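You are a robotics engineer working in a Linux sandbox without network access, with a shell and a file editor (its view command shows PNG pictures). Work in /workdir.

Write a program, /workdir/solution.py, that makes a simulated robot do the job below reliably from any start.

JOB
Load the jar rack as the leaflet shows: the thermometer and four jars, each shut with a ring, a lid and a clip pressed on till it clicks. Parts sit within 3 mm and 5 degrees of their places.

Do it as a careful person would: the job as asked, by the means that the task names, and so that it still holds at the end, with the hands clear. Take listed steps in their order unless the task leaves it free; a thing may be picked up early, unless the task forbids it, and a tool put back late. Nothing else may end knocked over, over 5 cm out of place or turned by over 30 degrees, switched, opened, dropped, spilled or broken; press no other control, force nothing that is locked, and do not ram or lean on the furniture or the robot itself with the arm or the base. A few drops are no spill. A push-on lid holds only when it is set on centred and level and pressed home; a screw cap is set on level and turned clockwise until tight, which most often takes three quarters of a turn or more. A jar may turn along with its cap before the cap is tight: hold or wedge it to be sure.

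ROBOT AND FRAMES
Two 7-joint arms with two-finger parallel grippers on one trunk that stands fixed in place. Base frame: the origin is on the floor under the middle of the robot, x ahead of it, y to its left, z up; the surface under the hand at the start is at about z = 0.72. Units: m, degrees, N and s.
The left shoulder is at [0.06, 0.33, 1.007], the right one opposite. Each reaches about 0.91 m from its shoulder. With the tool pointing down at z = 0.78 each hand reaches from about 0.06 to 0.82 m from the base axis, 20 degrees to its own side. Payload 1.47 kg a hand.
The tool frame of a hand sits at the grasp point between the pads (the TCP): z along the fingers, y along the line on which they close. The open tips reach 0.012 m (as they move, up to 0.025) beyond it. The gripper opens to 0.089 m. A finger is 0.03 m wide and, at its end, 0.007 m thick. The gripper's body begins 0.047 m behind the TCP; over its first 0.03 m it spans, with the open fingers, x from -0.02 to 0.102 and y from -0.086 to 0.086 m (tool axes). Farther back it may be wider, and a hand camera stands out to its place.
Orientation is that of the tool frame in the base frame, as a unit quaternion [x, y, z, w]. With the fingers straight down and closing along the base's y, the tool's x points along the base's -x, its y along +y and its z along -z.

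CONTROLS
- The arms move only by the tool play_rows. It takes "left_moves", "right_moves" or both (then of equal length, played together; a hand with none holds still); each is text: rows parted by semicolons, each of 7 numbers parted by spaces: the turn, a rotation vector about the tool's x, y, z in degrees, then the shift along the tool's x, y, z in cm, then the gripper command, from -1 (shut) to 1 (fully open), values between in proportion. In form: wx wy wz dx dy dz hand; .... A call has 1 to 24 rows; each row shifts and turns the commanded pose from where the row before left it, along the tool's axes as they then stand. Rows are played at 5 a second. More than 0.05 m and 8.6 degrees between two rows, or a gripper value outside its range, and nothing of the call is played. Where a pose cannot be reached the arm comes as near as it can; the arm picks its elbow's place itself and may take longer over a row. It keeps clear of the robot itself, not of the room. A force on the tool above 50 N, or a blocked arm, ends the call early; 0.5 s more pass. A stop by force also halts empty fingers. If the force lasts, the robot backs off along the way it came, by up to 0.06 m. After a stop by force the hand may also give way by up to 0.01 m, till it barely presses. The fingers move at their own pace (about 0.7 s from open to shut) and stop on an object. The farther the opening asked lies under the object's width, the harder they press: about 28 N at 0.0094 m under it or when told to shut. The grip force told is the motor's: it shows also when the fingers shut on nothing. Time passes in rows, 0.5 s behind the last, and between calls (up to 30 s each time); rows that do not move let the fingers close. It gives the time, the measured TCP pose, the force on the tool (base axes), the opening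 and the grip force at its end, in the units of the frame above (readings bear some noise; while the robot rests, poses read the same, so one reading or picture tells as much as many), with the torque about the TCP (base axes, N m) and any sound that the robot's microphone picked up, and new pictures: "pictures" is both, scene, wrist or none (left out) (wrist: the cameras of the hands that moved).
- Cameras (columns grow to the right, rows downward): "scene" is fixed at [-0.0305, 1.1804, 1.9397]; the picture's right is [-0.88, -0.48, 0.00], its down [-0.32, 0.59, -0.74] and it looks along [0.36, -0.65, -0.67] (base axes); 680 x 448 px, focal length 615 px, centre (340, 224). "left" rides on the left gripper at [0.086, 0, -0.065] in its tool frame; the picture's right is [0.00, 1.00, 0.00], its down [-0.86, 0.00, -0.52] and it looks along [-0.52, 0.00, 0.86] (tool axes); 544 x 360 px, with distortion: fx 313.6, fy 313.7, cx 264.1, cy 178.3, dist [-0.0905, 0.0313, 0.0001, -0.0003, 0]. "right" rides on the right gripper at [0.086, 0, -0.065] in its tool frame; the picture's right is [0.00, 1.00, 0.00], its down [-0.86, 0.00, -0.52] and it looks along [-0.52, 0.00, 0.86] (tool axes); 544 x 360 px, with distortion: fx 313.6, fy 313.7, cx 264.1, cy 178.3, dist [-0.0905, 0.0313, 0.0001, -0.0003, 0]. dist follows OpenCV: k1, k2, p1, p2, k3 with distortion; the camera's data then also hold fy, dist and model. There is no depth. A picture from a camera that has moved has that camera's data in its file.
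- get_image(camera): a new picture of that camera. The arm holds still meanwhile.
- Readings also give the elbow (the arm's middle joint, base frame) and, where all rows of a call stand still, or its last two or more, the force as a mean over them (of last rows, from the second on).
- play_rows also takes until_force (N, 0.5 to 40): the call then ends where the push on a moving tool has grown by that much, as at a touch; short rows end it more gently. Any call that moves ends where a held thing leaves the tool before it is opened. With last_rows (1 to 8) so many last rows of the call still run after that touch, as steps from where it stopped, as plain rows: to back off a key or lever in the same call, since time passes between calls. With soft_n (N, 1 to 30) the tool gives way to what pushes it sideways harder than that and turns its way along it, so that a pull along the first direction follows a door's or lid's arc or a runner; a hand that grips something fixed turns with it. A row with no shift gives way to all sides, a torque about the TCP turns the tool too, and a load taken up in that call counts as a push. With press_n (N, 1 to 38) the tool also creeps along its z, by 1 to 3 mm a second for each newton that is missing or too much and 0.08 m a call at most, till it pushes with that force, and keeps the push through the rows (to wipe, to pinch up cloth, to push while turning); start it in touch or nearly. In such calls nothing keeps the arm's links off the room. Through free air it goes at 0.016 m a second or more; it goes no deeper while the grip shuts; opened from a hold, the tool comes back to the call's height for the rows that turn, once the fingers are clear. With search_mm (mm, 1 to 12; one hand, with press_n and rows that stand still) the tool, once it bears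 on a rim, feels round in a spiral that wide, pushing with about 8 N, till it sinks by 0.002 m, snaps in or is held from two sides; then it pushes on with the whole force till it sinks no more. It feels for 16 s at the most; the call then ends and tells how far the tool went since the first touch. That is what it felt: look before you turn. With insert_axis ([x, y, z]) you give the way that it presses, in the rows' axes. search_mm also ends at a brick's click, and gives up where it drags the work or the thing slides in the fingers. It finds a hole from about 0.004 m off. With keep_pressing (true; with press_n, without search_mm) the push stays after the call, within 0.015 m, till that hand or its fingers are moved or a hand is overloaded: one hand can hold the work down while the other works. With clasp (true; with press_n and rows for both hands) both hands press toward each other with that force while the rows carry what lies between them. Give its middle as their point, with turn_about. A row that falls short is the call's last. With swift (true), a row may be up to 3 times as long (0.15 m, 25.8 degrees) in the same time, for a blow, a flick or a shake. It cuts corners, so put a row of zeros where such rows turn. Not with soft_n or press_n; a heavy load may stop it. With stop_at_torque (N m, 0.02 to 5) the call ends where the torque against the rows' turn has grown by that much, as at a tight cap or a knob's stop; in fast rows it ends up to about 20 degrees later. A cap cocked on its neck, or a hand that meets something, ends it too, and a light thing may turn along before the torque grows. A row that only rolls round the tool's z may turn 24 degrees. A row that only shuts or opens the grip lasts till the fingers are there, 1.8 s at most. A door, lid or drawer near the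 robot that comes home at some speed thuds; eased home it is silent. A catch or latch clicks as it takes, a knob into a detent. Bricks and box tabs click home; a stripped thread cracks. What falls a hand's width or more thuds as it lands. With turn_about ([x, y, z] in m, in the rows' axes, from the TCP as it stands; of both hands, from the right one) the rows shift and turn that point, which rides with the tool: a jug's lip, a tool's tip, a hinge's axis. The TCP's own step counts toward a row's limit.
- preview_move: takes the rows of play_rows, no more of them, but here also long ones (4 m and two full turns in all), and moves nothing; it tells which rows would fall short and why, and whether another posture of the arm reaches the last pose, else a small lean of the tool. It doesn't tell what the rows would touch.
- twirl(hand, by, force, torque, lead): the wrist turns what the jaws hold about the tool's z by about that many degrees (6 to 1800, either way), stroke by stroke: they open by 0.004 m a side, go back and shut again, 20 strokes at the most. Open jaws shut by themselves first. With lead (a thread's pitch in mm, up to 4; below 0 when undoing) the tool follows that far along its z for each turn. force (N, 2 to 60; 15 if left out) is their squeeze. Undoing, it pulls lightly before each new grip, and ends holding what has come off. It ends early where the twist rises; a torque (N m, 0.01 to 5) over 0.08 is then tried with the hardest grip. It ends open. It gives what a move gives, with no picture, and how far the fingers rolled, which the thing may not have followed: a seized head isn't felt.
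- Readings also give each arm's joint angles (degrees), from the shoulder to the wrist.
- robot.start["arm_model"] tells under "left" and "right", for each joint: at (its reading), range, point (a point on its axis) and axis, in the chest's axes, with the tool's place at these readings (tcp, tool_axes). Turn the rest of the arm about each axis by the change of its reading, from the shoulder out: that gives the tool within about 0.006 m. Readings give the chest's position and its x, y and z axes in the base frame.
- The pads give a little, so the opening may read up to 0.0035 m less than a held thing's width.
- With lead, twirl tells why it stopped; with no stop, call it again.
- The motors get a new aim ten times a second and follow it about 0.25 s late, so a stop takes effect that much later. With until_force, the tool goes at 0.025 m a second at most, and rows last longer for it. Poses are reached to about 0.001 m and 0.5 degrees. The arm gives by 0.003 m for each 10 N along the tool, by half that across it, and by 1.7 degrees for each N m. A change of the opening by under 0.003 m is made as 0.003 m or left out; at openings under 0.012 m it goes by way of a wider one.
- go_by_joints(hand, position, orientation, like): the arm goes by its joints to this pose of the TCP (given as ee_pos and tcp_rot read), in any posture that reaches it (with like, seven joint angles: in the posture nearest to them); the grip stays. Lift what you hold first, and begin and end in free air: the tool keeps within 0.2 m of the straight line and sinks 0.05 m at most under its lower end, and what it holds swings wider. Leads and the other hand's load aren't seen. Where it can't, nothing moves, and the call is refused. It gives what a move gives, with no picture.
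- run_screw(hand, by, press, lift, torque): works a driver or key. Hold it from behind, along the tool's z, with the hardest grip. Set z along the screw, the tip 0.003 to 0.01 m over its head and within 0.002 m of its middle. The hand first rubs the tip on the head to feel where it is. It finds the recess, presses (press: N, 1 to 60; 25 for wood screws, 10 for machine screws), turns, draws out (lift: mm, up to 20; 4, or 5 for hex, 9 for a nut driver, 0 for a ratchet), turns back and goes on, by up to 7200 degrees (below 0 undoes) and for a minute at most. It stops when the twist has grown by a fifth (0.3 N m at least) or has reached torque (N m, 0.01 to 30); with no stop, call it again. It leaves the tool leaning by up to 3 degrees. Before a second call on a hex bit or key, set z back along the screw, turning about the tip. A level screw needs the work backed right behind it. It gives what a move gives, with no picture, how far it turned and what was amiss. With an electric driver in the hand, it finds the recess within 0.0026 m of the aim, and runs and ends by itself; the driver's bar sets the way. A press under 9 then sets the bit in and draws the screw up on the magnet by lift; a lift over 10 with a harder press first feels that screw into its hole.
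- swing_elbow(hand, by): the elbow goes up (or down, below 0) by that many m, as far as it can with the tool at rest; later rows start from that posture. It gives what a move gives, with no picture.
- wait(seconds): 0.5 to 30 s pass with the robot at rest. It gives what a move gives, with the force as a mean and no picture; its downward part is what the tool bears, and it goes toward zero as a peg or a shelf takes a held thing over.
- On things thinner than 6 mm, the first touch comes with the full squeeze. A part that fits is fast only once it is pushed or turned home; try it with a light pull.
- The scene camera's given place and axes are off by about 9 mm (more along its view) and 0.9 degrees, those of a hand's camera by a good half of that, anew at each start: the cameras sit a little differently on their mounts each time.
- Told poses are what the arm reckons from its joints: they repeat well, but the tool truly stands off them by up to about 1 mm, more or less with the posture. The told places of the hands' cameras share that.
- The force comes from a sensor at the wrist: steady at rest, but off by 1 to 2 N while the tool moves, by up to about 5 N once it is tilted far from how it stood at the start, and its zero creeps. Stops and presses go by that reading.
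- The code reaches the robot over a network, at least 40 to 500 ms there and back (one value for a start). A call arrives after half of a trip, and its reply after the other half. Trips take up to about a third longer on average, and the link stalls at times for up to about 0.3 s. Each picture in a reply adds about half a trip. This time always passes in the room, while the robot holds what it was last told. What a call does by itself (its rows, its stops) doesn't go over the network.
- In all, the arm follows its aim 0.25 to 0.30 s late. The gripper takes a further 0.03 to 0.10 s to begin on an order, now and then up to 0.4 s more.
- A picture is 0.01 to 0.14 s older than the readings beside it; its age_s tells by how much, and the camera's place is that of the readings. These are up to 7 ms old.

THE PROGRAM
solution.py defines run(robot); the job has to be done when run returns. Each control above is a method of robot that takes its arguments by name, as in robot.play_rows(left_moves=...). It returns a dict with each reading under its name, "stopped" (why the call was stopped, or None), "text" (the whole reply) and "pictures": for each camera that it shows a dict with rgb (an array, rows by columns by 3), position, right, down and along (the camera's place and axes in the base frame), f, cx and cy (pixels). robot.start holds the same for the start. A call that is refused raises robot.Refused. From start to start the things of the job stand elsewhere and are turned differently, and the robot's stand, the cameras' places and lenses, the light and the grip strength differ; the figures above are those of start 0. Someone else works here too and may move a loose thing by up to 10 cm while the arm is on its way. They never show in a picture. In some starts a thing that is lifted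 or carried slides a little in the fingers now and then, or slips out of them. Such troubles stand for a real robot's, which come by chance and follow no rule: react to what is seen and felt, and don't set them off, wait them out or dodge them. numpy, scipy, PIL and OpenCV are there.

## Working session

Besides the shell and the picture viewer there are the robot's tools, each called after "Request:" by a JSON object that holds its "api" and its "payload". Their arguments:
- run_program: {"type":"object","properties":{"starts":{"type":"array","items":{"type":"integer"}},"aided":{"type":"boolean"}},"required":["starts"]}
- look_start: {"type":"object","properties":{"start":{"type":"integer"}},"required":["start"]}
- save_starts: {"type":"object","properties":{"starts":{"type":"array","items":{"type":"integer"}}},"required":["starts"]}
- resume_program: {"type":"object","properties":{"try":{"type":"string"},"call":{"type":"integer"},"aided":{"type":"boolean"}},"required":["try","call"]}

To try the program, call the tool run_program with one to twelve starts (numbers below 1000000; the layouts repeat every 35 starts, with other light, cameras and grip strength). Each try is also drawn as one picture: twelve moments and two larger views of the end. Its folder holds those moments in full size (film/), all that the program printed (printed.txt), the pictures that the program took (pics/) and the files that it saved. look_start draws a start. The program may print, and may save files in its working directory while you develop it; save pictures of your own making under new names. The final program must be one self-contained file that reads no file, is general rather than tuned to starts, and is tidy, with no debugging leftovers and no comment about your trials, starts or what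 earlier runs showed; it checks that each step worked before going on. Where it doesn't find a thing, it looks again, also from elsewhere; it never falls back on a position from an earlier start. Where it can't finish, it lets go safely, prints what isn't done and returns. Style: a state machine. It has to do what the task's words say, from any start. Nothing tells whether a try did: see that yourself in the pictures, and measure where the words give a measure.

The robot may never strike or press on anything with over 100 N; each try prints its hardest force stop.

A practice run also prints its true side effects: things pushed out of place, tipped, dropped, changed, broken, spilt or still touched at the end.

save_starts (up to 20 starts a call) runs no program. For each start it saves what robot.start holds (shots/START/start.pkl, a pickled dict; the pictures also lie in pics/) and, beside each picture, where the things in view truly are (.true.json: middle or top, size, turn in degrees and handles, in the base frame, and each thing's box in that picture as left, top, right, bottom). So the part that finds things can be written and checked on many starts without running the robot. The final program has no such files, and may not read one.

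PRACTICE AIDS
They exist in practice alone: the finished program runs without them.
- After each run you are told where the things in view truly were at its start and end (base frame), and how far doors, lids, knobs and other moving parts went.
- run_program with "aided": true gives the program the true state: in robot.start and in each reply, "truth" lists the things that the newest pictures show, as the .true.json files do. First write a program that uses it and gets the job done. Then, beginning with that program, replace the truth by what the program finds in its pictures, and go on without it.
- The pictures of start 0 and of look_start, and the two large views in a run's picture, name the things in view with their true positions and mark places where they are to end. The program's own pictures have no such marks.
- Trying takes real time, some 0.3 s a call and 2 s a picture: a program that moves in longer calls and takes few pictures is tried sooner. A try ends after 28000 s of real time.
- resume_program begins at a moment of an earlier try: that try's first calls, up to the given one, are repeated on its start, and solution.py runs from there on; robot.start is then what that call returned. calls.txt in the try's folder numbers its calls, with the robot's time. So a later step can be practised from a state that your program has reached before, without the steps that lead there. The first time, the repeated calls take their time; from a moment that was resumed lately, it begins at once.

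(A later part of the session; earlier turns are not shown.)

```bash
cd /workdir && cat src/f_plan.py src/d_kinds.py
```

```text
# ---------------------------------------------------------------- room for the hand

HOVER = 0.07
HAND_BODY = np.concatenate([solid.skin(0.016) for solid in (
    Block((-22, 33), (-52, 52), (-100, -47)), Block((-38, 40), (-52, 52), (-145, -100)),
    Block((-57, -30), (-18, 18), (-120, -72)), Block((38, 72), (-15, 15), (-125, -90)),
    Block((72, 103), (-15, 15), (-100, -59)), Block((103, 116), (-15, 15), (-100, -75)),
    Drum(42, (-200, -145)), Drum(55, (-300, -200)))])


@cache
def hand_cloud(width, slack):
    """The hand while it opens from a width by a slack a side: points, and the room they need beside and below."""
    fingers = finger_solids(width, slack)
    gap = 1000 * (width + 2 * slack)
    knuckles = [Block((-10, 10), sorted((side * 500 * width, side * (58 + gap / 3))), (-75, -24 - 370 * width))
                for side in (-1, 1)]
    return [(np.concatenate([solid.skin(0.004) for solid in fingers[::3]]), 0.0015, 0.0),
            (np.concatenate([solid.skin(0.007) for solid in fingers[1::3] + fingers[2::3] + knuckles]), 0.003, 0.002),
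            (HAND_BODY, 0.0075, 0.003)]


def backed_off(tools, by=0.02):
    """Tool poses drawn back along the pads, as nearly upward as may be."""
    closing = tools[..., :3, 1]
    return shifted(tools, by * unit(Z - closing * closing[..., 2:]))


class Ground:
    """The height of everything on the table, as a map."""
    CELL = 0.0015
    XS, YS = np.arange(0.05, 1.2, CELL), around(0.95, CELL)

    def __init__(self, clutter, things=()):
        self.height = np.broadcast_to(clutter, (len(self.XS), len(self.YS))).astype(np.float32)
        self.widened = [self.height]
        for thing in things:
            solids, inverse = thing.kind.shape.solids, np.linalg.inv(thing.frame)
            i, j = self.cells(apply(thing.frame, np.concatenate([solid.corners for solid in solids])))
            rows, columns = slice(max(i.min() - 1, 0), i.max() + 2), slice(max(j.min() - 1, 0), j.max() + 2)
            tops, patch = grid(self.XS[rows], self.YS[columns], [TABLE + 0.5]), self.height[rows, columns]
            hit = first_hit(solids, apply(inverse, tops), apply(inverse, tops - 0.5 * Z), -0.0002)
            patch[:] = np.maximum(patch, TABLE + 0.5 - 0.0002 - 0.5 * hit.reshape(patch.shape))

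    def cells(self, points):
        return tuple(np.clip((points[..., i] - axis[0]) / self.CELL + 0.5, 0, len(axis) - 1).astype(int)
                     for i, axis in enumerate((self.XS, self.YS)))

    def under(self, points, margin):
        """The greatest height within a margin of each point."""
        steps = round(margin / self.CELL)
        while len(self.widened) <= steps:
            brush = cv2.getStructuringElement(cv2.MORPH_CROSS if len(self.widened) % 2 == 0 else cv2.MORPH_RECT, (3, 3))
            self.widened.append(cv2.dilate(self.widened[-1], brush))
        return self.widened[steps][self.cells(points)]

    def clearance(self, tools, cloud):
        """How far each pose could sink before the cloud lacks room; only the sign counts once it is below zero."""
        room = np.full(len(tools), np.inf)
        for points, beside, below in cloud:
            alive = np.flatnonzero(room > 0)
            for first in range(0, len(alive), 200):
                part = alive[first:first + 200]
                places = apply(tools[part], points)
                room[part] = np.minimum(room[part], np.min(places[..., 2] - self.under(places, beside), 1) - below)
        return room

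    def room_to_grip(self, tools, width, slack):
        """The hand's clearance at gripping poses and on its way into them."""
        room = self.clearance(tools, hand_cloud(width, slack))
        slanted = (room > 0) & (np.abs(tools[:, 2, 1]) > 0.1)
        room[slanted] = np.minimum(room[slanted], self.clearance(backed_off(tools[slanted]), hand_cloud(width, slack)))
        return room

    def strain(self, arm, tools):
        """As Arm.solve, but also without a way where the forearm would come near something."""
        q, strain = arm.solve(tools)
        joints = arm.forward(q)[1]
        forearm = joints[:, 4, None] + np.linspace(0, 1, 7)[:, None] * (joints[:, 3] - joints[:, 4])[:, None]
        clear = np.all(forearm[..., 2] - 0.07 > self.under(forearm, 0.045), 1)
        return q, np.where(clear, strain, np.inf)

    def open_spots(self, count=7):
        """Flat places with much room round them, within easy reach."""
        height = self.height[::4, ::4]
        brush = cv2.getStructuringElement(cv2.MORPH_ELLIPSE, (21, 21))
        flat = (cv2.dilate(height, brush) - cv2.erode(height, brush) < 0.001) & (height < BOARD + 0.001)
        room = ndimage.distance_transform_edt(height < BOARD + 0.004) * 4 * self.CELL
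        spots = np.c_[grid(self.XS[::4], self.YS[::4]), height.ravel()]
        merit = np.where(flat, np.minimum(room, 0.16), -np.inf).ravel() - 0.3 * apart(spots, (0.5, 0))
        found = []
        while len(found) < count and np.isfinite(merit.max()):
            found.append(spots[np.argmax(merit)])
            merit[apart(spots, found[-1]) < 0.12] = -np.inf
        return found


TABLE_SPOTS = grid(Ground.XS[::4], Ground.YS[::4], [TABLE]).reshape(len(Ground.XS[::4]), -1, 3)


def bare_table(views):
    return np.any([(view.paint("table", pixels) > 0.3) & view.sees(pixels)
                   for view in views for pixels in [view.project(TABLE_SPOTS)]], 0)


def table_ends(views):
    """The least and the greatest y at which the table is seen; walls and cupboards may stand beyond."""
    depth = ndimage.binary_opening(bare_table(views), np.ones((5, 5))).sum(0) * 4 * Ground.CELL
    return Ground.YS[::4][depth > 0.06][[0, -1]]


def find_clutter(views, things):
    """Heights for whatever else covers the table, and for all that is not seen to be table."""
    known = Ground(TABLE, things).under(TABLE_SPOTS, 0.012) > TABLE + 0.001
    covered = ndimage.binary_opening(~(known | bare_table(views)), np.ones((5, 5)))
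    rise = np.minimum(ndimage.distance_transform_edt(covered) * 4 * Ground.CELL * 0.8, 0.05)
    return TABLE + np.kron(rise, np.ones((4, 4)))[:len(Ground.XS), :len(Ground.YS)]


# ---------------------------------------------------------------- grips

@dataclass(eq=False)
class Hold:
    """Two faces of a thing for the pads (sizes in mm).

    The jaws close along the axis across the middle; the hand comes from the given angles round that axis.
    The face holds samples of the faces, of which the pads should cover as many as wanted.
    The hold bears the thing up to the given tilt.
    """
    axis: np.ndarray
    middle: tuple
    width: float
    face: np.ndarray
    wanted: int
    angles: range
    cost: float = 0.0
    seats: bool = True
    tilt: float = 181


def rim_hold(width, low, high, wanted, angles, **more):
    return Hold(Y, (0, 0, (low + high) / 2), width, grid([0], [0], np.arange(low + 0.25, high, 0.5)),
                2 * wanted, angles, **more)


BLOCK_SIDE = grid(around(10, 2), [0], np.arange(10, 21, 2))
HOLDS = {
    JAR: [rim_hold(54, 25, 30, 5, range(-40, 41, 10), tilt=25),
          rim_hold(48, -22, 18, 24, range(-150, 151, 10), cost=0.5)],
    RING: [rim_hold(54, -1.5, 1.5, 3, range(-35, 36, 7))],
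    LID: [rim_hold(54, -8, 2.6, 8, range(-40, 41, 8))],
    CLIP: [Hold(Y, (0, 0, 15), 12, BLOCK_SIDE, 45, range(-40, 41, 10)),
           Hold(X, (0, 0, -3), 60.3, grid([0], around(5, 1), np.arange(-19, 10, 2)), 50, range(-180, 180, 10), 0.5),
           Hold(Z, (0, 0, 15), 12.4, grid(around(10, 2), around(5, 1), [15]), 70,
                (*range(-140, -39, 10), *range(40, 141, 10)), 0.3, False),
           Hold(Y, (0, 0, 15), 12, BLOCK_SIDE, 45, range(140, 221, 10), 1, False),
           Hold(X, (28.95, 0, -5), 2.4, grid([29], around(5, 1), np.arange(-14, 6, 2)), 60, range(40, 321, 10), 2, False)],
    THERMOMETER: [rim_hold(17.8, 53, 65, 11, range(-40, 41, 10)),
                  rim_hold(15, 15, 45, 20, range(-120, 121, 10), cost=1)]}


class Grips:
    """All grips on a kind of thing: the tool's pose in the thing's frame, the hold, and how poor the grip is."""

    def __init__(self, kind):
        turns, rows = [], []
        places = grid(around(12, 4), (-6, -3, 0, 2, 4, 6, 8, 11, 14, 18)) / 1000
        for index, hold in enumerate(HOLDS[kind]):
            width, front = hold.width / 1000, X if hold.axis is Z else -Z
            for angle, flip in product(hold.angles, (1,) if kind.spins or hold.axis is Y else (1, -1)):
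                closing, along = flip * hold.axis, turn(hold.axis, angle * DEG) @ front
                rot = np.c_[np.cross(closing, along), closing, along]
                middles = np.c_[places[:, 0], 0 * places[:, 0], tip_depth(width) - places[:, 1]]
                tools = pose(rot, np.array(hold.middle) / 1000 - middles @ rot.T)
                x, _, z = np.moveaxis(apply(np.linalg.inv(tools), hold.face / 1000), -1, 0)
                cover = np.sum((np.abs(x) < 0.013) & (np.abs(tip_depth(width) - 0.014 - z) < 0.013), 1) / hold.wanted
                skin = apply(np.linalg.inv(tools), kind.shape.skin)
                blocked = np.any([np.all((skin > solid.low + 0.0004) & (skin < solid.high - 0.0004), -1).any(1)
                                  for solid in finger_solids(width + 0.0004, 0.003) + [PALM]], 0)
                cost = hold.cost + 2 * np.clip(1 - cover, 0, 1) ** 2 + (places[:, 0] / 0.025) ** 2
                if kind in (RING, LID):
                    cost += ramp(unit(place_of(tools @ CAMERA_MOUNT))[:, 2], np.cos(55 * DEG), np.cos(75 * DEG))
                rows += [(tool, len(turns), index, poor) for tool, poor, good
                         in zip(tools, cost, (cover > 0.35) & ~blocked) if good]
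                turns.append(pose(rot, np.array(hold.middle) / 1000 - 0.012 * along))
        self.kind, self.turns = kind, np.array(turns)
        self.tools, self.turn, self.hold, self.cost = map(np.array, zip(*rows))
        self.seats = np.array([hold.seats for hold in HOLDS[kind]])[self.hold]
        self.spins = pose(headings(15 if kind.spins else 180), 0 * Z)

    def options(self, frames, arms, ground, failures=()):
        """The cost of each grip for each resting pose and arm, and the spin of the thing that gives it."""
        frames = frames[:, None] @ self.spins
        rough = frames[:, :, None] @ self.turns
        down = rough[..., 2, 2] < -np.cos(66 * DEG)
        down &= np.abs(rough[..., 2, 1]) < np.sin(42 * DEG)
        strain = np.full((len(arms),) + down.shape, np.inf)
        for own, arm in zip(strain, arms):
            near = down & (np.linalg.norm(place_of(rough @ WRIST) - arm.shoulder, axis=-1) < 0.72)
            if near.any():
                own[near] = ground.strain(arm, shifted(rough[near], 0.04 * Z))[1]
        strain = (strain + 0.8 * (1 + rough[..., 2, 2]) + 2 * rough[..., 2, 1] ** 2)[..., self.turn]
        cramp = np.full(strain.shape[1:], np.inf)
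        for index, hold in enumerate(HOLDS[self.kind]):
            borne = tilt_of(frames)[..., None] < hold.tilt * DEG
            which = np.nonzero(np.isfinite(strain).any(0) & (self.hold == index) & borne)
            tools = frames[which[:2]] @ self.tools[which[2]]
            room = ground.room_to_grip(tools, hold.width / 1000, SLACKS[-1])
            fits = room > 0.0007
            cost = np.where(fits, 0.8 * ramp(room, 0.0025, 0.0007), np.inf)
            cost[fits] += 0.5 * (ground.room_to_grip(tools[fits], hold.width / 1000, SLACKS[1]) < 0.0007)
            for failure in failures:
                cost += 1.5 * ((np.linalg.norm(place_of(tools) - place_of(failure), axis=1) < 0.02)
                               & (np.sum(tools[:, :3, :3] * failure[:3, :3], (1, 2)) > 2.85))
            cramp[which] = cost
        cost = np.moveaxis(strain + cramp, 0, 1)
        return cost.min(2), cost.argmin(2)


PALM = Block((-25, 36), (-55, 55), (-100, -43))
SLACKS = 0.010, 0.0065, 0.0035
grips_on = cache(Grips)


@dataclass(eq=False)
class Move:
    """One pick and place: to a seat, or (seat None) to a free spot for a better grip."""
    thing: Thing
    arm: Arm
    hold: Hold
    grip: np.ndarray
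    source: np.ndarray
    target: np.ndarray
    seat: int
    cost: float


def levelled(thing):
    """The thing's frame; if it is round, spun so that its x is level."""
    frame = thing.frame
    if not thing.kind.spins or tilt_of(frame) < 0.01:
        return frame
    level = unit(np.cross(Z, frame[:3, 2]))
    return pose(np.c_[level, np.cross(frame[:3, 2], level), frame[:3, 2]], thing.place)


def plan_move(things, seats, arms, ground_without, failures):
    """The first move of the cheapest way to bring one of the things to one of the seats, or None."""
    kind, ground = things[0].kind, ground_without(None)
    grips = grips_on(kind)
    step_cost = 2 + grips.cost
    sources = np.array([levelled(thing) for thing in things])
    picks, pick_spins = map(np.concatenate, zip(*[grips.options(source[None], arms, ground_without(thing), failures)
                                                  for thing, source in zip(things, sources)]))
    targets = np.array(list(seats.values()))
    places, place_spins = grips.options(shifted(targets, kind.drop * Z), arms, ground, failures)
    places = np.where(grips.seats, places, np.inf)
    hardest = np.argsort(-np.minimum(places.min((1, 2)), 99) * np.isfinite(places.min((1, 2))))[0]
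    onward = np.where(np.arange(len(targets)) == hardest, 0, np.inf)
    if np.min(picks.min(0) + places[hardest] + step_cost) > 5:
        stages = np.concatenate([shifted(kind.resting(turns, spot[2]), spot * (1, 1, 0))
                                 for spot in ground.open_spots() for turns in kind.stands])
        more, more_spins = grips.options(stages, arms, ground, failures)
        targets, places, place_spins = (np.concatenate(both) for both in
                                        ((targets, stages), (places, more), (place_spins, more_spins)))
        onward = np.r_[onward, np.full(len(stages), np.inf)]
        for _ in range(3):
            ahead = np.min(places + onward[:, None, None], 0) + step_cost
            onward[len(seats):] = np.min(more + ahead, (1, 2))
    ahead = places + onward[:, None, None]
    total = picks + ahead.min(0) + step_cost
    if not np.isfinite(total.min()):
        return None
    thing, arm, grip = np.unravel_index(np.argmin(total), total.shape)
    target = np.argmin(ahead[:, arm, grip])
    return Move(things[thing], arms[arm], HOLDS[kind][grips.hold[grip]], grips.tools[grip],
                sources[thing] @ grips.spins[pick_spins[thing, arm, grip]],
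                targets[target] @ grips.spins[place_spins[target, arm, grip]],
                list(seats)[target] if target < len(seats) else None, total.min())


# ---------------------------------------------------------------- the things of the job

TABLE = 0.72
BOARD = TABLE + 0.009
FLOORS = TABLE, BOARD
UPRIGHT = np.eye(3)[None]


def headings(step, whole=360):
    return turn(Z, np.arange(0, whole, step) * DEG)


def leaning(step, pitch, roll=0):
    return headings(step) @ turn(Y, roll * DEG) @ turn(X, pitch * DEG)


def dots(radius, z, count=6):
    return circle(radius, z, count=count)[:, :3]


def facing(points, normals):
    """Marks that only count where they are seen squarely, as under glass; a longer normal allows more slant."""
    return np.c_[points, np.broadcast_to(normals, points.shape)]


def shown_marks(marks, frames, eye):
    """Where marks are in the base frame, and how much each counts from the eye."""
    points = apply(frames, marks[:, :3])
    if marks.shape[1] == 3:
        return points, np.ones(points.shape[:-1])
    return points, ramp(dot(marks[:, 3:] @ np.swapaxes(frames[..., :3, :3], -1, -2), unit(eye - points)), 0.6, 1)


@dataclass(eq=False)
class Kind:
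    """What a kind of thing looks like: its shape, and the marks on it and beside it that have and lack its paint.

    Its rests are rows of a pitch in degrees at which it lies firm, and the floors on which it may do so.
    Its leans are orientations in which it may be propped on an edge.
    """
    name: str
    count: int
    shape: Shape
    paint: str
    marks: np.ndarray
    beside: np.ndarray
    rests: tuple = ()
    leans: tuple = ()
    stands: tuple = (UPRIGHT,)
    drop: float = 0.0
    spins: bool = False
    sure: float = 0.3
    plain: float = 0.25

    def resting(self, turns, floor):
        """Poses over the origin with the lowest point on the floor."""
        return pose(turns, np.outer(floor - np.min(turns[:, 2] @ self.shape.skin.T, 1), Z))


def board(name, solids, edges):
    shape = Shape([Block((-130, 130), (-135, 135), (0, 9))] + solids,
                  [rectangle((-129.6, 129.6), (-134.8, 134.8), 9, step=14)] + edges, screens=solids[:1])
    return Kind(name, 1, shape, "wood", rectangle((-115, 115), (-120, 120), 9, step=60)[:, :3],
                rectangle((-148, 148), (-153, 153), 0, step=75)[:, :3], sure=0.36)


def clip_edges(y):
    return [path((-30.15, y, -20), (-30.15, y, 10.8), (30.15, y, 10.8), (30.15, y, -20), step=5),
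            path((-27.75, y, -15), (-27.75, y, 8.8), (27.75, y, 8.8), (27.75, y, -15), step=5),
            path((-10.6, 0.9 * y, 12), (-10.6, 0.9 * y, 21.2), (10.6, 0.9 * y, 21.2), (10.6, 0.9 * y, 12))]


CUPS = grid((-43, 43), (-43, 43))
PEDESTALS = around(94.5, 31.5)[::2]

RACK = Kind("rack", 1, Shape(
    [Drum(97, (0, 9)), Drum(11, (9, 62))] + [Drum(28.5, (9, 29), *cup) for cup in CUPS],
    [circle(97, 8.7, count=80), circle(7.6, 60, count=20)]
    + [circle(*rim, *cup, count=16) for cup in CUPS for rim in ((27, 28.5), (25.1, 25.3))],
    screens=[Drum(97, (0, 8.7)), Drum(11, (9, 60))] + [Drum(28.5, (9, 25.3), *cup) for cup in CUPS]),
    "steel", np.r_[dots(88, 9, 12), dots(40, 9)], dots(112, 0, 12), plain=0.45)
JAR_BOARD = board(
    "jar board", [Drum(16, (9, 44), 70, -90)] + [Drum(radius, (9, top), -85, y) for y in PEDESTALS
                                                   for radius, top in ((21.5, 19), (17, 23))],
    [circle(10, 44, 70, -90, 10)] + [circle(17.3, 23, -85, y, 12) for y in PEDESTALS])
LID_BOARD = board("lid board", [Block((-94.5, 94.5), (-111, -59), (9, 40.2))],
                  [rectangle((-94, 94), (-110.7, -59.3), 39.9, step=8)])
LEAFLET = Kind("leaflet", 1, Shape(
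    [Slope((-3, 152), (-212, 212), (0, 280))],
    [path((144, 210.4, 260), (0, 210.4, 2), (0, -210.4, 2), (144, -210.4, 260), (144, 210.4, 260), step=14)],
    screens=[]), "paper", grid((0.05, 0.2, 0.5, 0.85), around(0.195, 0.065)) @ [[0.144, 0, 0.26], [0, 1, 0]],
    np.r_[grid([-0.015], around(0.2, 0.04), [0]), grid((0.01, 0.03), (-0.235, 0.235), [0])], sure=0.2)

JAR_SIDE = np.r_[dots(21, -22, 9), dots(21, -6, 10), dots(21, 10, 11)]
JAR_OUTWARD = unit(JAR_SIDE * (1, 1, 0))
JAR = Kind("jar", 4, Shape(
    [Drum(24, (-40, 25)), Drum(27, (25, 30)), Drum(20, (30, 40))],
    [circle(27, 30), circle(27, 24.8), circle(16.4, 38.5), circle(16.4, 35.5),
     circle(18.5, -36, count=24), circle(22, -40, count=24)],
    flanks=[(21, range(-30, 22, 6)), (24, range(-30, 22, 12)), (27, (25.8, 27.4, 29)), (19.7, (32, 34, 36, 38))],
    screens=[Drum(21, (-36, 24.8)), Drum(27, (24.8, 30)), Drum(19, (30, 35.5)),
             *tube((16.4, 19), (35.5, 38.5)), *tube((17.6, 19.2), (35, 40.2))]),
    "red", np.r_[facing(dots(11, 37, 8), 3 * Z), facing(JAR_SIDE, JAR_OUTWARD)],
    np.r_[facing(dots(18.5, 39, 8), 3 * Z), facing(0.021 * JAR_OUTWARD + 0.032 * Z, JAR_OUTWARD)],
    rests=((0, FLOORS), (87.3, FLOORS)), stands=(UPRIGHT, leaning(30, 87.3)), spins=True, plain=0.4)
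RING = Kind("ring", 4, Shape(
    [Drum(27, (-1.5, 1.5))], [circle(26.9, 1.4), circle(27, -1.5), circle(20.7, 1.4)]),
    "rubber", dots(24, 1.5, 12), dots(12, 1.5),
    rests=((0, FLOORS + (BOARD + 0.010, BOARD + 0.070)),), leans=(leaning(60, 15),), drop=0.004, spins=True)
LID = Kind("lid", 4, Shape(
    [Drum(27, (-8, 2.6)), Drum(25, (2.6, 5)), Drum(9, (5, 7.8))],
    [circle(26.95, -8), circle(26.95, 2.6), circle(25, 5.1, count=24), circle(11, 5, count=16),
     circle(8.95, 7.7, count=16)]),
    "glass", np.r_[dots(19, 5, 8), dots(5, 8, 3)], dots(36, -2, 8),
    rests=((0, FLOORS),), leans=(leaning(45, 15),), spins=True)
CLIP = Kind("clip", 4, Shape(
    [Block((-30.15, 30.15), (-6, 6), (8.8, 10.8)), Block((-10.6, 10.6), (-5.6, 5.6), (10.8, 21.2)),
     Block((-30.15, -27.75), (-6, 6), (-21, 8.8)), Block((27.75, 30.15), (-6, 6), (-21, 8.8))],
    clip_edges(-6) + clip_edges(6) + [path((side * x, -5, z), (side * x, 5, z), step=3.3) for side in (-1, 1)
                                      for x, z in ((30.15, 10.8), (10.5, 21), (29.7, -20.8), (25.4, -16.2))]),
    "dark", grid((-0.007, 0, 0.007), (-0.002, 0.002), [0.017]),
    np.r_[grid((-0.018, 0.018), [0], [0.022]), grid([0], [0], [0.031])],
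    rests=((90, FLOORS), (0, (TABLE, BOARD + 0.003))),
    leans=[leaning(10, *lean) for lean in ((73, 0), (90, -10), (90, 10), (108, 0), (122, 0), (143, 0))],
    stands=(headings(30, 180), leaning(30, 90)), plain=0.6)
THERMOMETER = Kind("thermometer", 1, Shape(
    [Drum(7, (-69, -8)), Drum(7.5, (-8, 53)), Drum(8.9, (53, 65)), Drum(6.1, (65, 69))],
    [circle(8.85, 53, count=16), circle(8.85, 64.7, count=12), circle(6.1, 69, count=16)],
    flanks=[(7, range(-64, -10, 6)), (7.5, range(-5, 50, 6)), (8.9, (55, 58, 61, 64))]),
    "red", dots(3, 61, 4), dots(16, 61), rests=((0, (BOARD,)), (89.3, FLOORS)),
    stands=(leaning(30, 89.3),), spins=True)

FURNITURE = RACK, JAR_BOARD, LID_BOARD, LEAFLET
PARTS = JAR, RING, LID, CLIP, THERMOMETER


@dataclass(eq=False)
class Thing:
    kind: Kind
    frame: np.ndarray
    score: float = 0.0

    @property
    def place(self):
        return place_of(self.frame)

    def hides(self, points, eye):
        inverse = np.linalg.inv(self.frame)
        return hidden(self.kind.shape.solids, apply(inverse, points), apply(inverse, eye[None]))


def finger_shape(gap):
    half, tip, edges = 500 * gap, 1000 * tip_depth(gap) - 1.5, []
    for side in (-1, 1):
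        pad, back = side * half, side * (half + 7.2)
        edges += [path((-11, pad, tip), (11, pad, tip), step=2),
                  path((-14.9, pad, tip - 3), (-14.9, pad, tip - 25), step=2),
                  path((15, back, tip), (15, back, tip - 10), step=1.5),
                  path((15, side * (half + 3), tip), (15, side * (half + 6), tip), step=0.75)]
    return Shape([], edges)
```

```bash
cd /workdir && cat src/e_find.py
```

```text
# ---------------------------------------------------------------- finding things in pictures

FLAT = np.array([1, 1, 0.001, 0.001, 0.001, 1])
VIEW_ERROR = 0.0003
TIPS = np.array([0, -12, 12, -24, 24]) * DEG


def agreement(shape, frames, views, slop, masked=True):
    """For each of many poses, how well the pictures' edges run along the shape's outline, give or take slop."""
    total, count = np.zeros(len(frames)), np.zeros(len(frames))
    for view in views:
        if not view.inside(view.project(apply(frames[::1 + len(frames) // 8], shape.edges[:, :3]))).any():
            continue
        grain = cv2.GaussianBlur(view.grain, (0, 0), np.clip(0.6 * slop * view.scale(place_of(frames[0])), 0.5, 8))
        for first in range(0, len(frames), 160):
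            part = slice(first, first + 160)
            points, tangents, shown = shape.outline(frames[part], view.eye)
            pixels, normal = view.normals(points, tangents)
            shown &= view.sees(pixels) if masked else view.inside(pixels)
            total[part] += np.sum(dot(view.sample(grain, pixels), doubled(normal)) * shown, -1)
            count[part] += shown.sum(-1)
    return total / (count + 0.3 * count.max() + 1)


def uncovered(points, view, others):
    """Which of a cluster of points none of the other things hides."""
    middle = points.reshape(-1, 3).mean(0)
    way, size = view.eye - middle, np.linalg.norm(points - middle, axis=-1).max()
    free = np.ones(points.shape[:-1], bool)
    for other in others:
        along = np.clip((other.place - middle) @ way / (way @ way), 0, 1)
        if np.linalg.norm(middle + along * way - other.place) < size + other.kind.shape.size:
            free &= ~other.hides(points + 0.003 * unit(view.eye - points), view.eye)
    return free


def likeness(kind, frames, views, others=()):
    """For each of many poses, how much the kind's paint shows on it rather than beside it."""
    shares = []
    for marks in kind.marks, kind.beside:
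        total, count = 0, 0.1
        for view in views:
            points, shown = shown_marks(marks, frames, view.eye)
            pixels, shown = view.project(points), shown * uncovered(points, view, others)
            seen = shown * view.sees(pixels)
            total += np.sum(view.paint(kind.paint, pixels) * seen, -1)
            count += seen.sum(-1) + 0.3 * shown.sum(-1) / len(views)
        shares.append(total / count)
    return 1.15 * (shares[0] - 0.7 * shares[1])


def in_sight(shape, frames, view, masked=True):
    points, tangents, shown = shape.outline(frames, view.eye)
    pixels = view.project(points)
    return points, tangents, shown & (view.sees(pixels) if masked else view.inside(pixels))


def exposure(thing, outlook, others):
    """How many of a thing's edge samples would show."""
    points, _, shown = in_sight(thing.kind.shape, thing.frame, outlook)
    return np.sum(shown & uncovered(points, outlook, others))


def sightings(shape, frame, view, reach, others=(), masked=True):
    """The shape's visible edge samples, with offset, clearness and slope of the edges found there."""
    points, tangents, shown = in_sight(shape, frame, view, masked)
    shown &= uncovered(points, view, others)
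    if not shown.any():
        return np.zeros((0, 3)), np.zeros(0), np.zeros(0), np.zeros((0, 3))
    return points[shown], *view.edges(points[shown], tangents[shown], reach)


def leverage(points, slope, pivot):
    """How edge offsets answer to a shift along, and a turn about, the pivot's axes."""
    return np.c_[slope @ pivot[:3, :3], np.cross(points - place_of(pivot), slope) @ pivot[:3, :3]]


def robust_step(rows, offsets, clear, spread, moved, reach):
    """The step that explains the offsets best, given each unknown's spread and how far it has moved."""
    rows, step = rows * spread, np.zeros(len(spread))
    for _ in range(5):
        weight = clear / (1 + ((offsets - rows @ step) / max(0.4, reach / 3)) ** 2)
        step = np.linalg.solve((rows.T * weight) @ rows + np.eye(len(spread)),
                               (rows.T * weight) @ offsets - moved / spread)
    return step * spread


def settle(kind, frame, views, spread, others=(), axes=np.eye(3), reaches=(3, 3, 2, 2)):
    """Pulls a pose onto the pictures' edges; each picture may be off a little. The score tells how much shows there."""
    spread = np.r_[spread, np.full(3 * len(views), VIEW_ERROR * (len(views) > 1) + 1e-6)]
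    moved = np.zeros(len(spread))
    for reach in reaches:
        seen = [sightings(kind.shape, shifted(frame, nudge), view, reach, others)
                for view, nudge in zip(views, moved[6:].reshape(-1, 3))]
        points, offsets, clear, slope = map(np.concatenate, zip(*seen))
        pivot = pose(axes, place_of(frame))
        rows = np.c_[leverage(points, slope, pivot), block_diag(*[sighting[3] for sighting in seen])]
        step = robust_step(rows, offsets, clear, spread, moved, reach)
        frame, moved = pivot @ motion(step[:6]) @ np.linalg.inv(pivot) @ frame, moved + step
    slack = 0.5 + 0.0003 * np.linalg.norm(slope, axis=1)
    found = np.sum(clear * np.exp(-((offsets - rows @ step) / slack) ** 2))
    found /= 0.7 * len(clear) + 0.3 * sum(in_sight(kind.shape, frame, view)[2].sum() for view in views) + 10
    return Thing(kind, frame, found * np.clip(kind.plain + likeness(kind, frame[None], views, others)[0], 0, 1))


def narrow(kind, frames, views, slop, spread, others=(), axes=np.eye(3), tries=4):
    """The best fit near any of many rough poses: rank, scatter and rank again, then settle the best few."""
    dice = np.random.default_rng(0)
    scatter, given = spread / spread[:3].max(), frames[:len(frames) == 1]
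    while True:
        merit = agreement(kind.shape, frames, views, slop) + 0.3 * likeness(kind, frames, views)
        frames = frames[np.argsort(-merit)[:16]]
        if slop < 0.0015:
            break
        steps = dice.normal(size=(len(frames), 320 // len(frames), 6)) * scatter * 0.7 * slop
        steps[:, 0] = 0
        pivots = pose(axes, place_of(frames))[:, None]
        frames = (pivots @ motion(steps) @ np.linalg.inv(pivots) @ frames[:, None]).reshape(-1, 4, 4)
        slop *= 0.55
    fits = [settle(kind, frame, views, spread, others, axes) for frame in (*given, *frames[:tries])]
    return max(fits, key=lambda thing: thing.score)


def looseness(kind, shift=0.004):
    """The spread of a pose: its shift, and a turn that moves the thing's rim as far."""
    return shift * np.r_[1, 1, 1, np.ones(3) / kind.shape.size]


def track(thing, views, others, slop=0.004):
    """The thing where the pictures show it now, if it has but slid a little."""
    others = [other for other in others if other is not thing]
    return narrow(thing.kind, thing.frame[None], views, slop, FLAT * looseness(thing.kind), others)


def showing(views, point):
    return [view for view in views if view.sees(view.project(point[None]))[0]]


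def find_furniture(kind, views, others):
    """Looks all over the table, but for the others' places, for one of the large things."""
    spots = grid(np.arange(0.25, 1.05, 0.035), around(0.7, 0.035), [TABLE])
    spots = spots[np.all([apart(spots, other.place) > 0.1 for other in others] + [spots[:, 2] > 0], 0)]
    frames = pose(headings(15)[:1 if kind is RACK else 24 if kind is LEAFLET else 6, None], spots).reshape(-1, 4, 4)
    frames = frames[np.argsort(-likeness(kind, frames, views))]
    fits = []
    while len(fits) < (1 if kind is LEAFLET else 16) and not any(fit.score > 1.3 * kind.sure for fit in fits):
        best = frames[apart(place_of(frames), place_of(frames[0])) < 0.1][:12]
        frames = frames[apart(place_of(frames), place_of(frames[0])) > 0.2]
        for twist in headings(15, 90) if kind is RACK else UPRIGHT if kind is LEAFLET else headings(90):
            fits.append(narrow(kind, best @ pose(twist, 0 * Z), views, 0.02, FLAT * looseness(kind), tries=1))
    return max(fits, key=lambda thing: thing.score)


class Planes:
    """The pictures laid onto level planes and averaged there: edges agree at the height where they truly are."""
    CELL, STOREY, BORDER = 0.002, 0.004, 40

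    def __init__(self, views, middle, reach):
        self.views, self.made = views, {}
        xs, ys = (middle[i] + around(reach[i] + self.BORDER * self.CELL, self.CELL) for i in (0, 1))
        self.points = grid(xs, ys, [0]).reshape(len(xs), len(ys), 3)

    def layers(self, storey, paint):
        """The two parts of the edges' doubled normals, and the paint."""
        if (storey, paint) not in self.made:
            total, count = 0, 0.5
            for view in self.views:
                pixels = view.project(self.points + storey * self.STOREY * Z)
                seen = cv2.erode(view.sees(pixels).astype(np.float32), None)[..., None]
                grain = grain_of(view.sample(view.smooth, pixels), 0.05 * view.sample(view.light, pixels))
                total, count = total + seen * np.dstack([grain * [-1, 1], view.paint(paint, pixels)]), count + seen
            self.made[storey, paint] = cv2.split(cv2.GaussianBlur((total / count).astype(np.float32), (0, 0), 0.7))
        return self.made[storey, paint]

    def match(self, kind, frame):
        """For each cell, how well the kind would fit there, turned and raised like the frame."""
        points, tangents, shown = kind.shape.outline(frame, 10 * Z)
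        shown = np.flatnonzero(shown & (np.abs(tangents[:, 2]) < 0.7))
        shown = shown[::1 + len(shown) // 45]
        points, tangents = points[shown], unit(tangents[shown] * (1, 1, 0))
        normals = doubled(np.cross(tangents, Z)) / (len(shown) + 8)
        beyond = points + 0.035 * tangents * np.sign(dot(points, tangents))[:, None]
        terms = [(point, layer, weight * normal[layer]) for places, weight in ((points, 1), (beyond, -0.6))
                 for point, normal in zip(places, normals) for layer in (0, 1)]
        for marks, weight in (kind.marks, 0.3), (kind.beside, -0.2):
            points, shown = shown_marks(marks, frame, 10 * Z)
            terms += [(point, 2, weight * share / shown.sum()) for point, share in zip(points, shown) if share]
        rows, columns = np.array(self.points.shape[:2]) - 2 * self.BORDER
        merit = np.zeros((rows, columns), np.float32)
        for point, layer, weight in terms:
            i, j = np.clip(np.rint(point[:2] / self.CELL).astype(int) + self.BORDER, 0, 2 * self.BORDER)
            image = self.layers(round(point[2] / self.STOREY), kind.paint)[layer]
            cv2.scaleAdd(image[i:i + rows, j:j + columns], weight, merit, merit)
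        return merit

    def search(self, kind):
        """Rough poses of all that looks like the kind, best first."""
        ways = [np.concatenate([kind.resting(UPRIGHT if kind.spins and not pitch else leaning(10, pitch), floor)
                                for floor in floors]) for pitch, floors in kind.rests]
        spots = self.points[self.BORDER:-self.BORDER, self.BORDER:-self.BORDER]
        merits, rough = [], []
        for frames in ways + [kind.resting(turns, TABLE) for turns in kind.leans]:
            best, which = 0, 0
            for index, frame in enumerate(frames):
                merit = self.match(kind, frame)
                best, which = np.maximum(merit, best), np.where(merit > best, index, which)
            peaks = (best == cv2.dilate(best, np.ones((11, 11)))) & (best > 0.15)
            merits.append(best[peaks])
            rough.append(shifted(frames[which[peaks]], spots[peaks]))
        return np.concatenate(rough)[np.argsort(-np.concatenate(merits))]


def air_under(thing, others):
    """The gap between a thing and what is under it; below zero if it would stick in that."""
    points, inset = apply(thing.frame, thing.kind.shape.skin), 0.0012
    gap = points[:, 2].min() - TABLE
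    for other in others:
        if other.kind is not LEAFLET and apart(other.place, thing.place) < other.kind.shape.size + 0.04:
            inverse = np.linalg.inv(other.frame)
            hit = first_hit(other.kind.shape.solids, apply(inverse, points + 0.01 * Z),
                            apply(inverse, points - 0.09 * Z), inset)
            gap = min(gap, 0.1 * np.min(hit, where=hit > 0, initial=1) - 0.01 - inset)
    return gap


def at_rest(thing, views, others=()):
    """The thing as it would lie firm on a floor, if it nearly does; that is the likelier pose."""
    kind, frame = thing.kind, thing.frame
    for pitch, floors in kind.rests:
        up = frame[2, :3] * (1, 1, 0) if kind.spins else np.sign(frame[2, 1]) * Y
        up = np.sin(pitch * DEG) * unit(up) + np.cos(pitch * DEG) * Z
        if frame[2, :3] @ up > np.cos(8 * DEG):
            turns = aligning(frame[:3, :3] @ up, Z) @ frame[None, :3, :3]
            firm = min((kind.resting(turns, floor)[0] for floor in floors), key=lambda f: abs(f[2, 3] - frame[2, 3]))
            if abs(firm[2, 3] - frame[2, 3]) < 0.005:
                firm = settle(kind, shifted(firm, thing.place * (1, 1, 0)), views, FLAT * looseness(kind), others)
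                return Thing(kind, firm.frame, 1.12 * firm.score)
    return Thing(kind, frame)


def refit(kind, frame, views, others=(), slop=0.003, tips=(0,)):
    """The resting thing near a rough pose, which is also tried tipped about its x by each of the angles."""
    views = showing(views, place_of(frame))
    if not views:
        return Thing(kind, frame)
    fits = [narrow(kind, frame @ pose(turn(X, [tip]), 0 * Z), views, slop, looseness(kind), others, tries=2)
            for tip in tips]
    fits += [at_rest(fit, views, others) for fit in fits]
    for fit in fits:
        fit.score *= 1 - 0.25 * ramp(abs(air_under(fit, others)), 0.001, 0.005)
    return max(fits, key=lambda thing: thing.score)


def find_parts(kind, planes, others=(), seats=()):
    """All that may be parts of a kind on the floors or the seats, best first, but for the other things."""
    def fresh(place, known):
        return all(np.linalg.norm(place - thing.place) > 0.02 for thing in known if thing.kind is kind)

    fits = [refit(kind, frame, planes.views, others, slop) for frame in seats for slop in (0.002, 0.006)]
    for frame in planes.search(kind):
        away = np.array([np.linalg.norm(fit.place - place_of(frame)) for fit in fits])
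        taken = any(gap < 0.045 and fit.score > 0.5 for gap, fit in zip(away, fits)) and kind.spins
        if fresh(place_of(frame), others) and not taken and np.sum(away < 0.02) < 3:
            fits.append(refit(kind, frame, planes.views, others))
        if len(fits) > 2 * len(seats) + kind.count * (4 if kind.spins else 9):
            break
    found = []
    for fit in sorted(fits, key=lambda thing: -thing.score):
        if fit.score > 0.8 * kind.sure and fresh(fit.place, [*found, *others]):
            found.append(fit)
    return found


def spun_like(thing, frame):
    """The thing's pose; if it is round, spun about its axis to be most like the frame."""
    if not thing.kind.spins:
        return thing.frame
    return pose(aligning(frame[:3, 2], thing.frame[:3, 2]) @ frame[:3, :3], thing.place)


def lies_at(kind, frame, views, others, tolerance=0.004):
    """The thing, if the pictures show it within a tolerance of a pose, and no lean or lift fits them better."""
    firm = narrow(kind, frame[None], views, 0.003, FLAT * looseness(kind), others)
    free = narrow(kind, frame[None], views, 0.004, looseness(kind), others)
    for fit in firm, free:
        if (fit.score > max(0.7 * kind.sure, free.score / 1.12) and abs(fit.place[2] - frame[2, 3]) < 0.003
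                and apart(fit.place, place_of(frame)) < tolerance
                and angle_between(spun_like(fit, frame), frame) < tolerance / 0.045):
            return Thing(kind, pose(firm.frame[:3, :3], (*fit.place[:2], frame[2, 3])), fit.score)
    return None


def measure_load(load, view):
    """Where a held thing is in the tool's frame. It may have slid or turned between the pads, but seldom has."""
    kind, frame, axes = load.kind, view.tool @ load.frame, view.tool[:3, :3]
    sliding, turning = (looseness(kind) * (1, 0.1, 1, 0.1, share, 0.1) for share in (0.1, 1))
    fits = {1.0: settle(kind, frame, [view], sliding * (0.2, 1, 0.2, 1, 1, 1), axes=axes),
            1.1: narrow(kind, frame[None], [view], 0.004, sliding, axes=axes),
            1.25: narrow(kind, frame[None], [view], 0.006, turning, axes=axes)}
    best = fits[max(fits, key=lambda doubt: fits[doubt].score / doubt)]
    if best.score < 0.8 * kind.sure:
        return Thing(kind, load.frame, best.score)
    return Thing(kind, np.linalg.inv(view.tool) @ spun_like(best, frame), best.score)


def tool_for_load(load, target, like):
    """The tool's pose that brings a held thing to a target; of many such poses, the one most like the given."""
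    return spun_like(Thing(load.kind, target), like @ load.frame) @ np.linalg.inv(load.frame)


def learn_table(lens, views):
    """The table's colour is the commonest one among the lit pixels."""
    chroma = np.concatenate([view.chroma[view.smooth.max(-1) > 0.6 * np.median(view.smooth)] for view in views])
    counts, bins, _ = np.histogram2d(*chroma.T, bins=around(0.6, 0.01))
    peak = np.unravel_index(np.argmax(ndimage.gaussian_filter(counts, 1.5)), counts.shape)
    lens.table = (bins[list(peak)] + 0.005).astype(np.float32)


def find_mount(lens, finger_views):
    """A first place of the camera on the hand, from where the fingers show."""
    shifts = grid(around(0.022, 0.002), around(0.016, 0.002), around(0.022, 0.002))
    lens.mount = CAMERA_MOUNT
    merit = sum(agreement(finger_shape(view.gap), view.tool @ pose(UPRIGHT, -shifts), [view], 0.0015, masked=False)
                for view in finger_views)
    lens.mount = shifted(CAMERA_MOUNT, shifts[np.argmax(merit)])


def calibrate(lens, finger_views, views, things):
    """Fits the camera's place on the hand and the poses of flat things together."""
    spread = np.r_[[0.003] * 3, [0.6 * DEG] * 3, np.concatenate([FLAT * looseness(t.kind) for t in things])]
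    moved = np.zeros(len(spread))
    for reach in 6, 5, 4, 3, 3, 2, 2, 2:
        rows, offsets, clear = [], [], []
        sources = [(view, 0, sightings(finger_shape(view.gap), view.tool, view, reach + 2, masked=False))
                   for view in finger_views]
        sources += [(view, 6 * slot, sightings(thing.kind.shape, thing.frame, view, reach, set(things) - {thing}))
                    for view in views for slot, thing in enumerate(things, 1)]
        for view, slot, (points, offset, weight, slope) in sources:
            block = np.zeros((len(points), len(spread)))
            block[:, :6] = -leverage(points, slope, view.camera)
            if slot:
                block[:, slot:slot + 6] = leverage(points, slope, pose(np.eye(3), things[slot // 6 - 1].place))
            rows, offsets, clear = rows + [block], offsets + [offset], clear + [weight * (1 if slot else 2)]
        step = robust_step(*map(np.concatenate, (rows, offsets, clear)), spread, moved, reach)
        moved += step
        lens.mount = lens.mount @ motion(step[:6])
        for thing, part in zip(things, step[6:].reshape(-1, 6)):
            thing.frame = pose(turn(part[3:], 1.0) @ thing.frame[:3, :3], thing.place + part[:3])
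```

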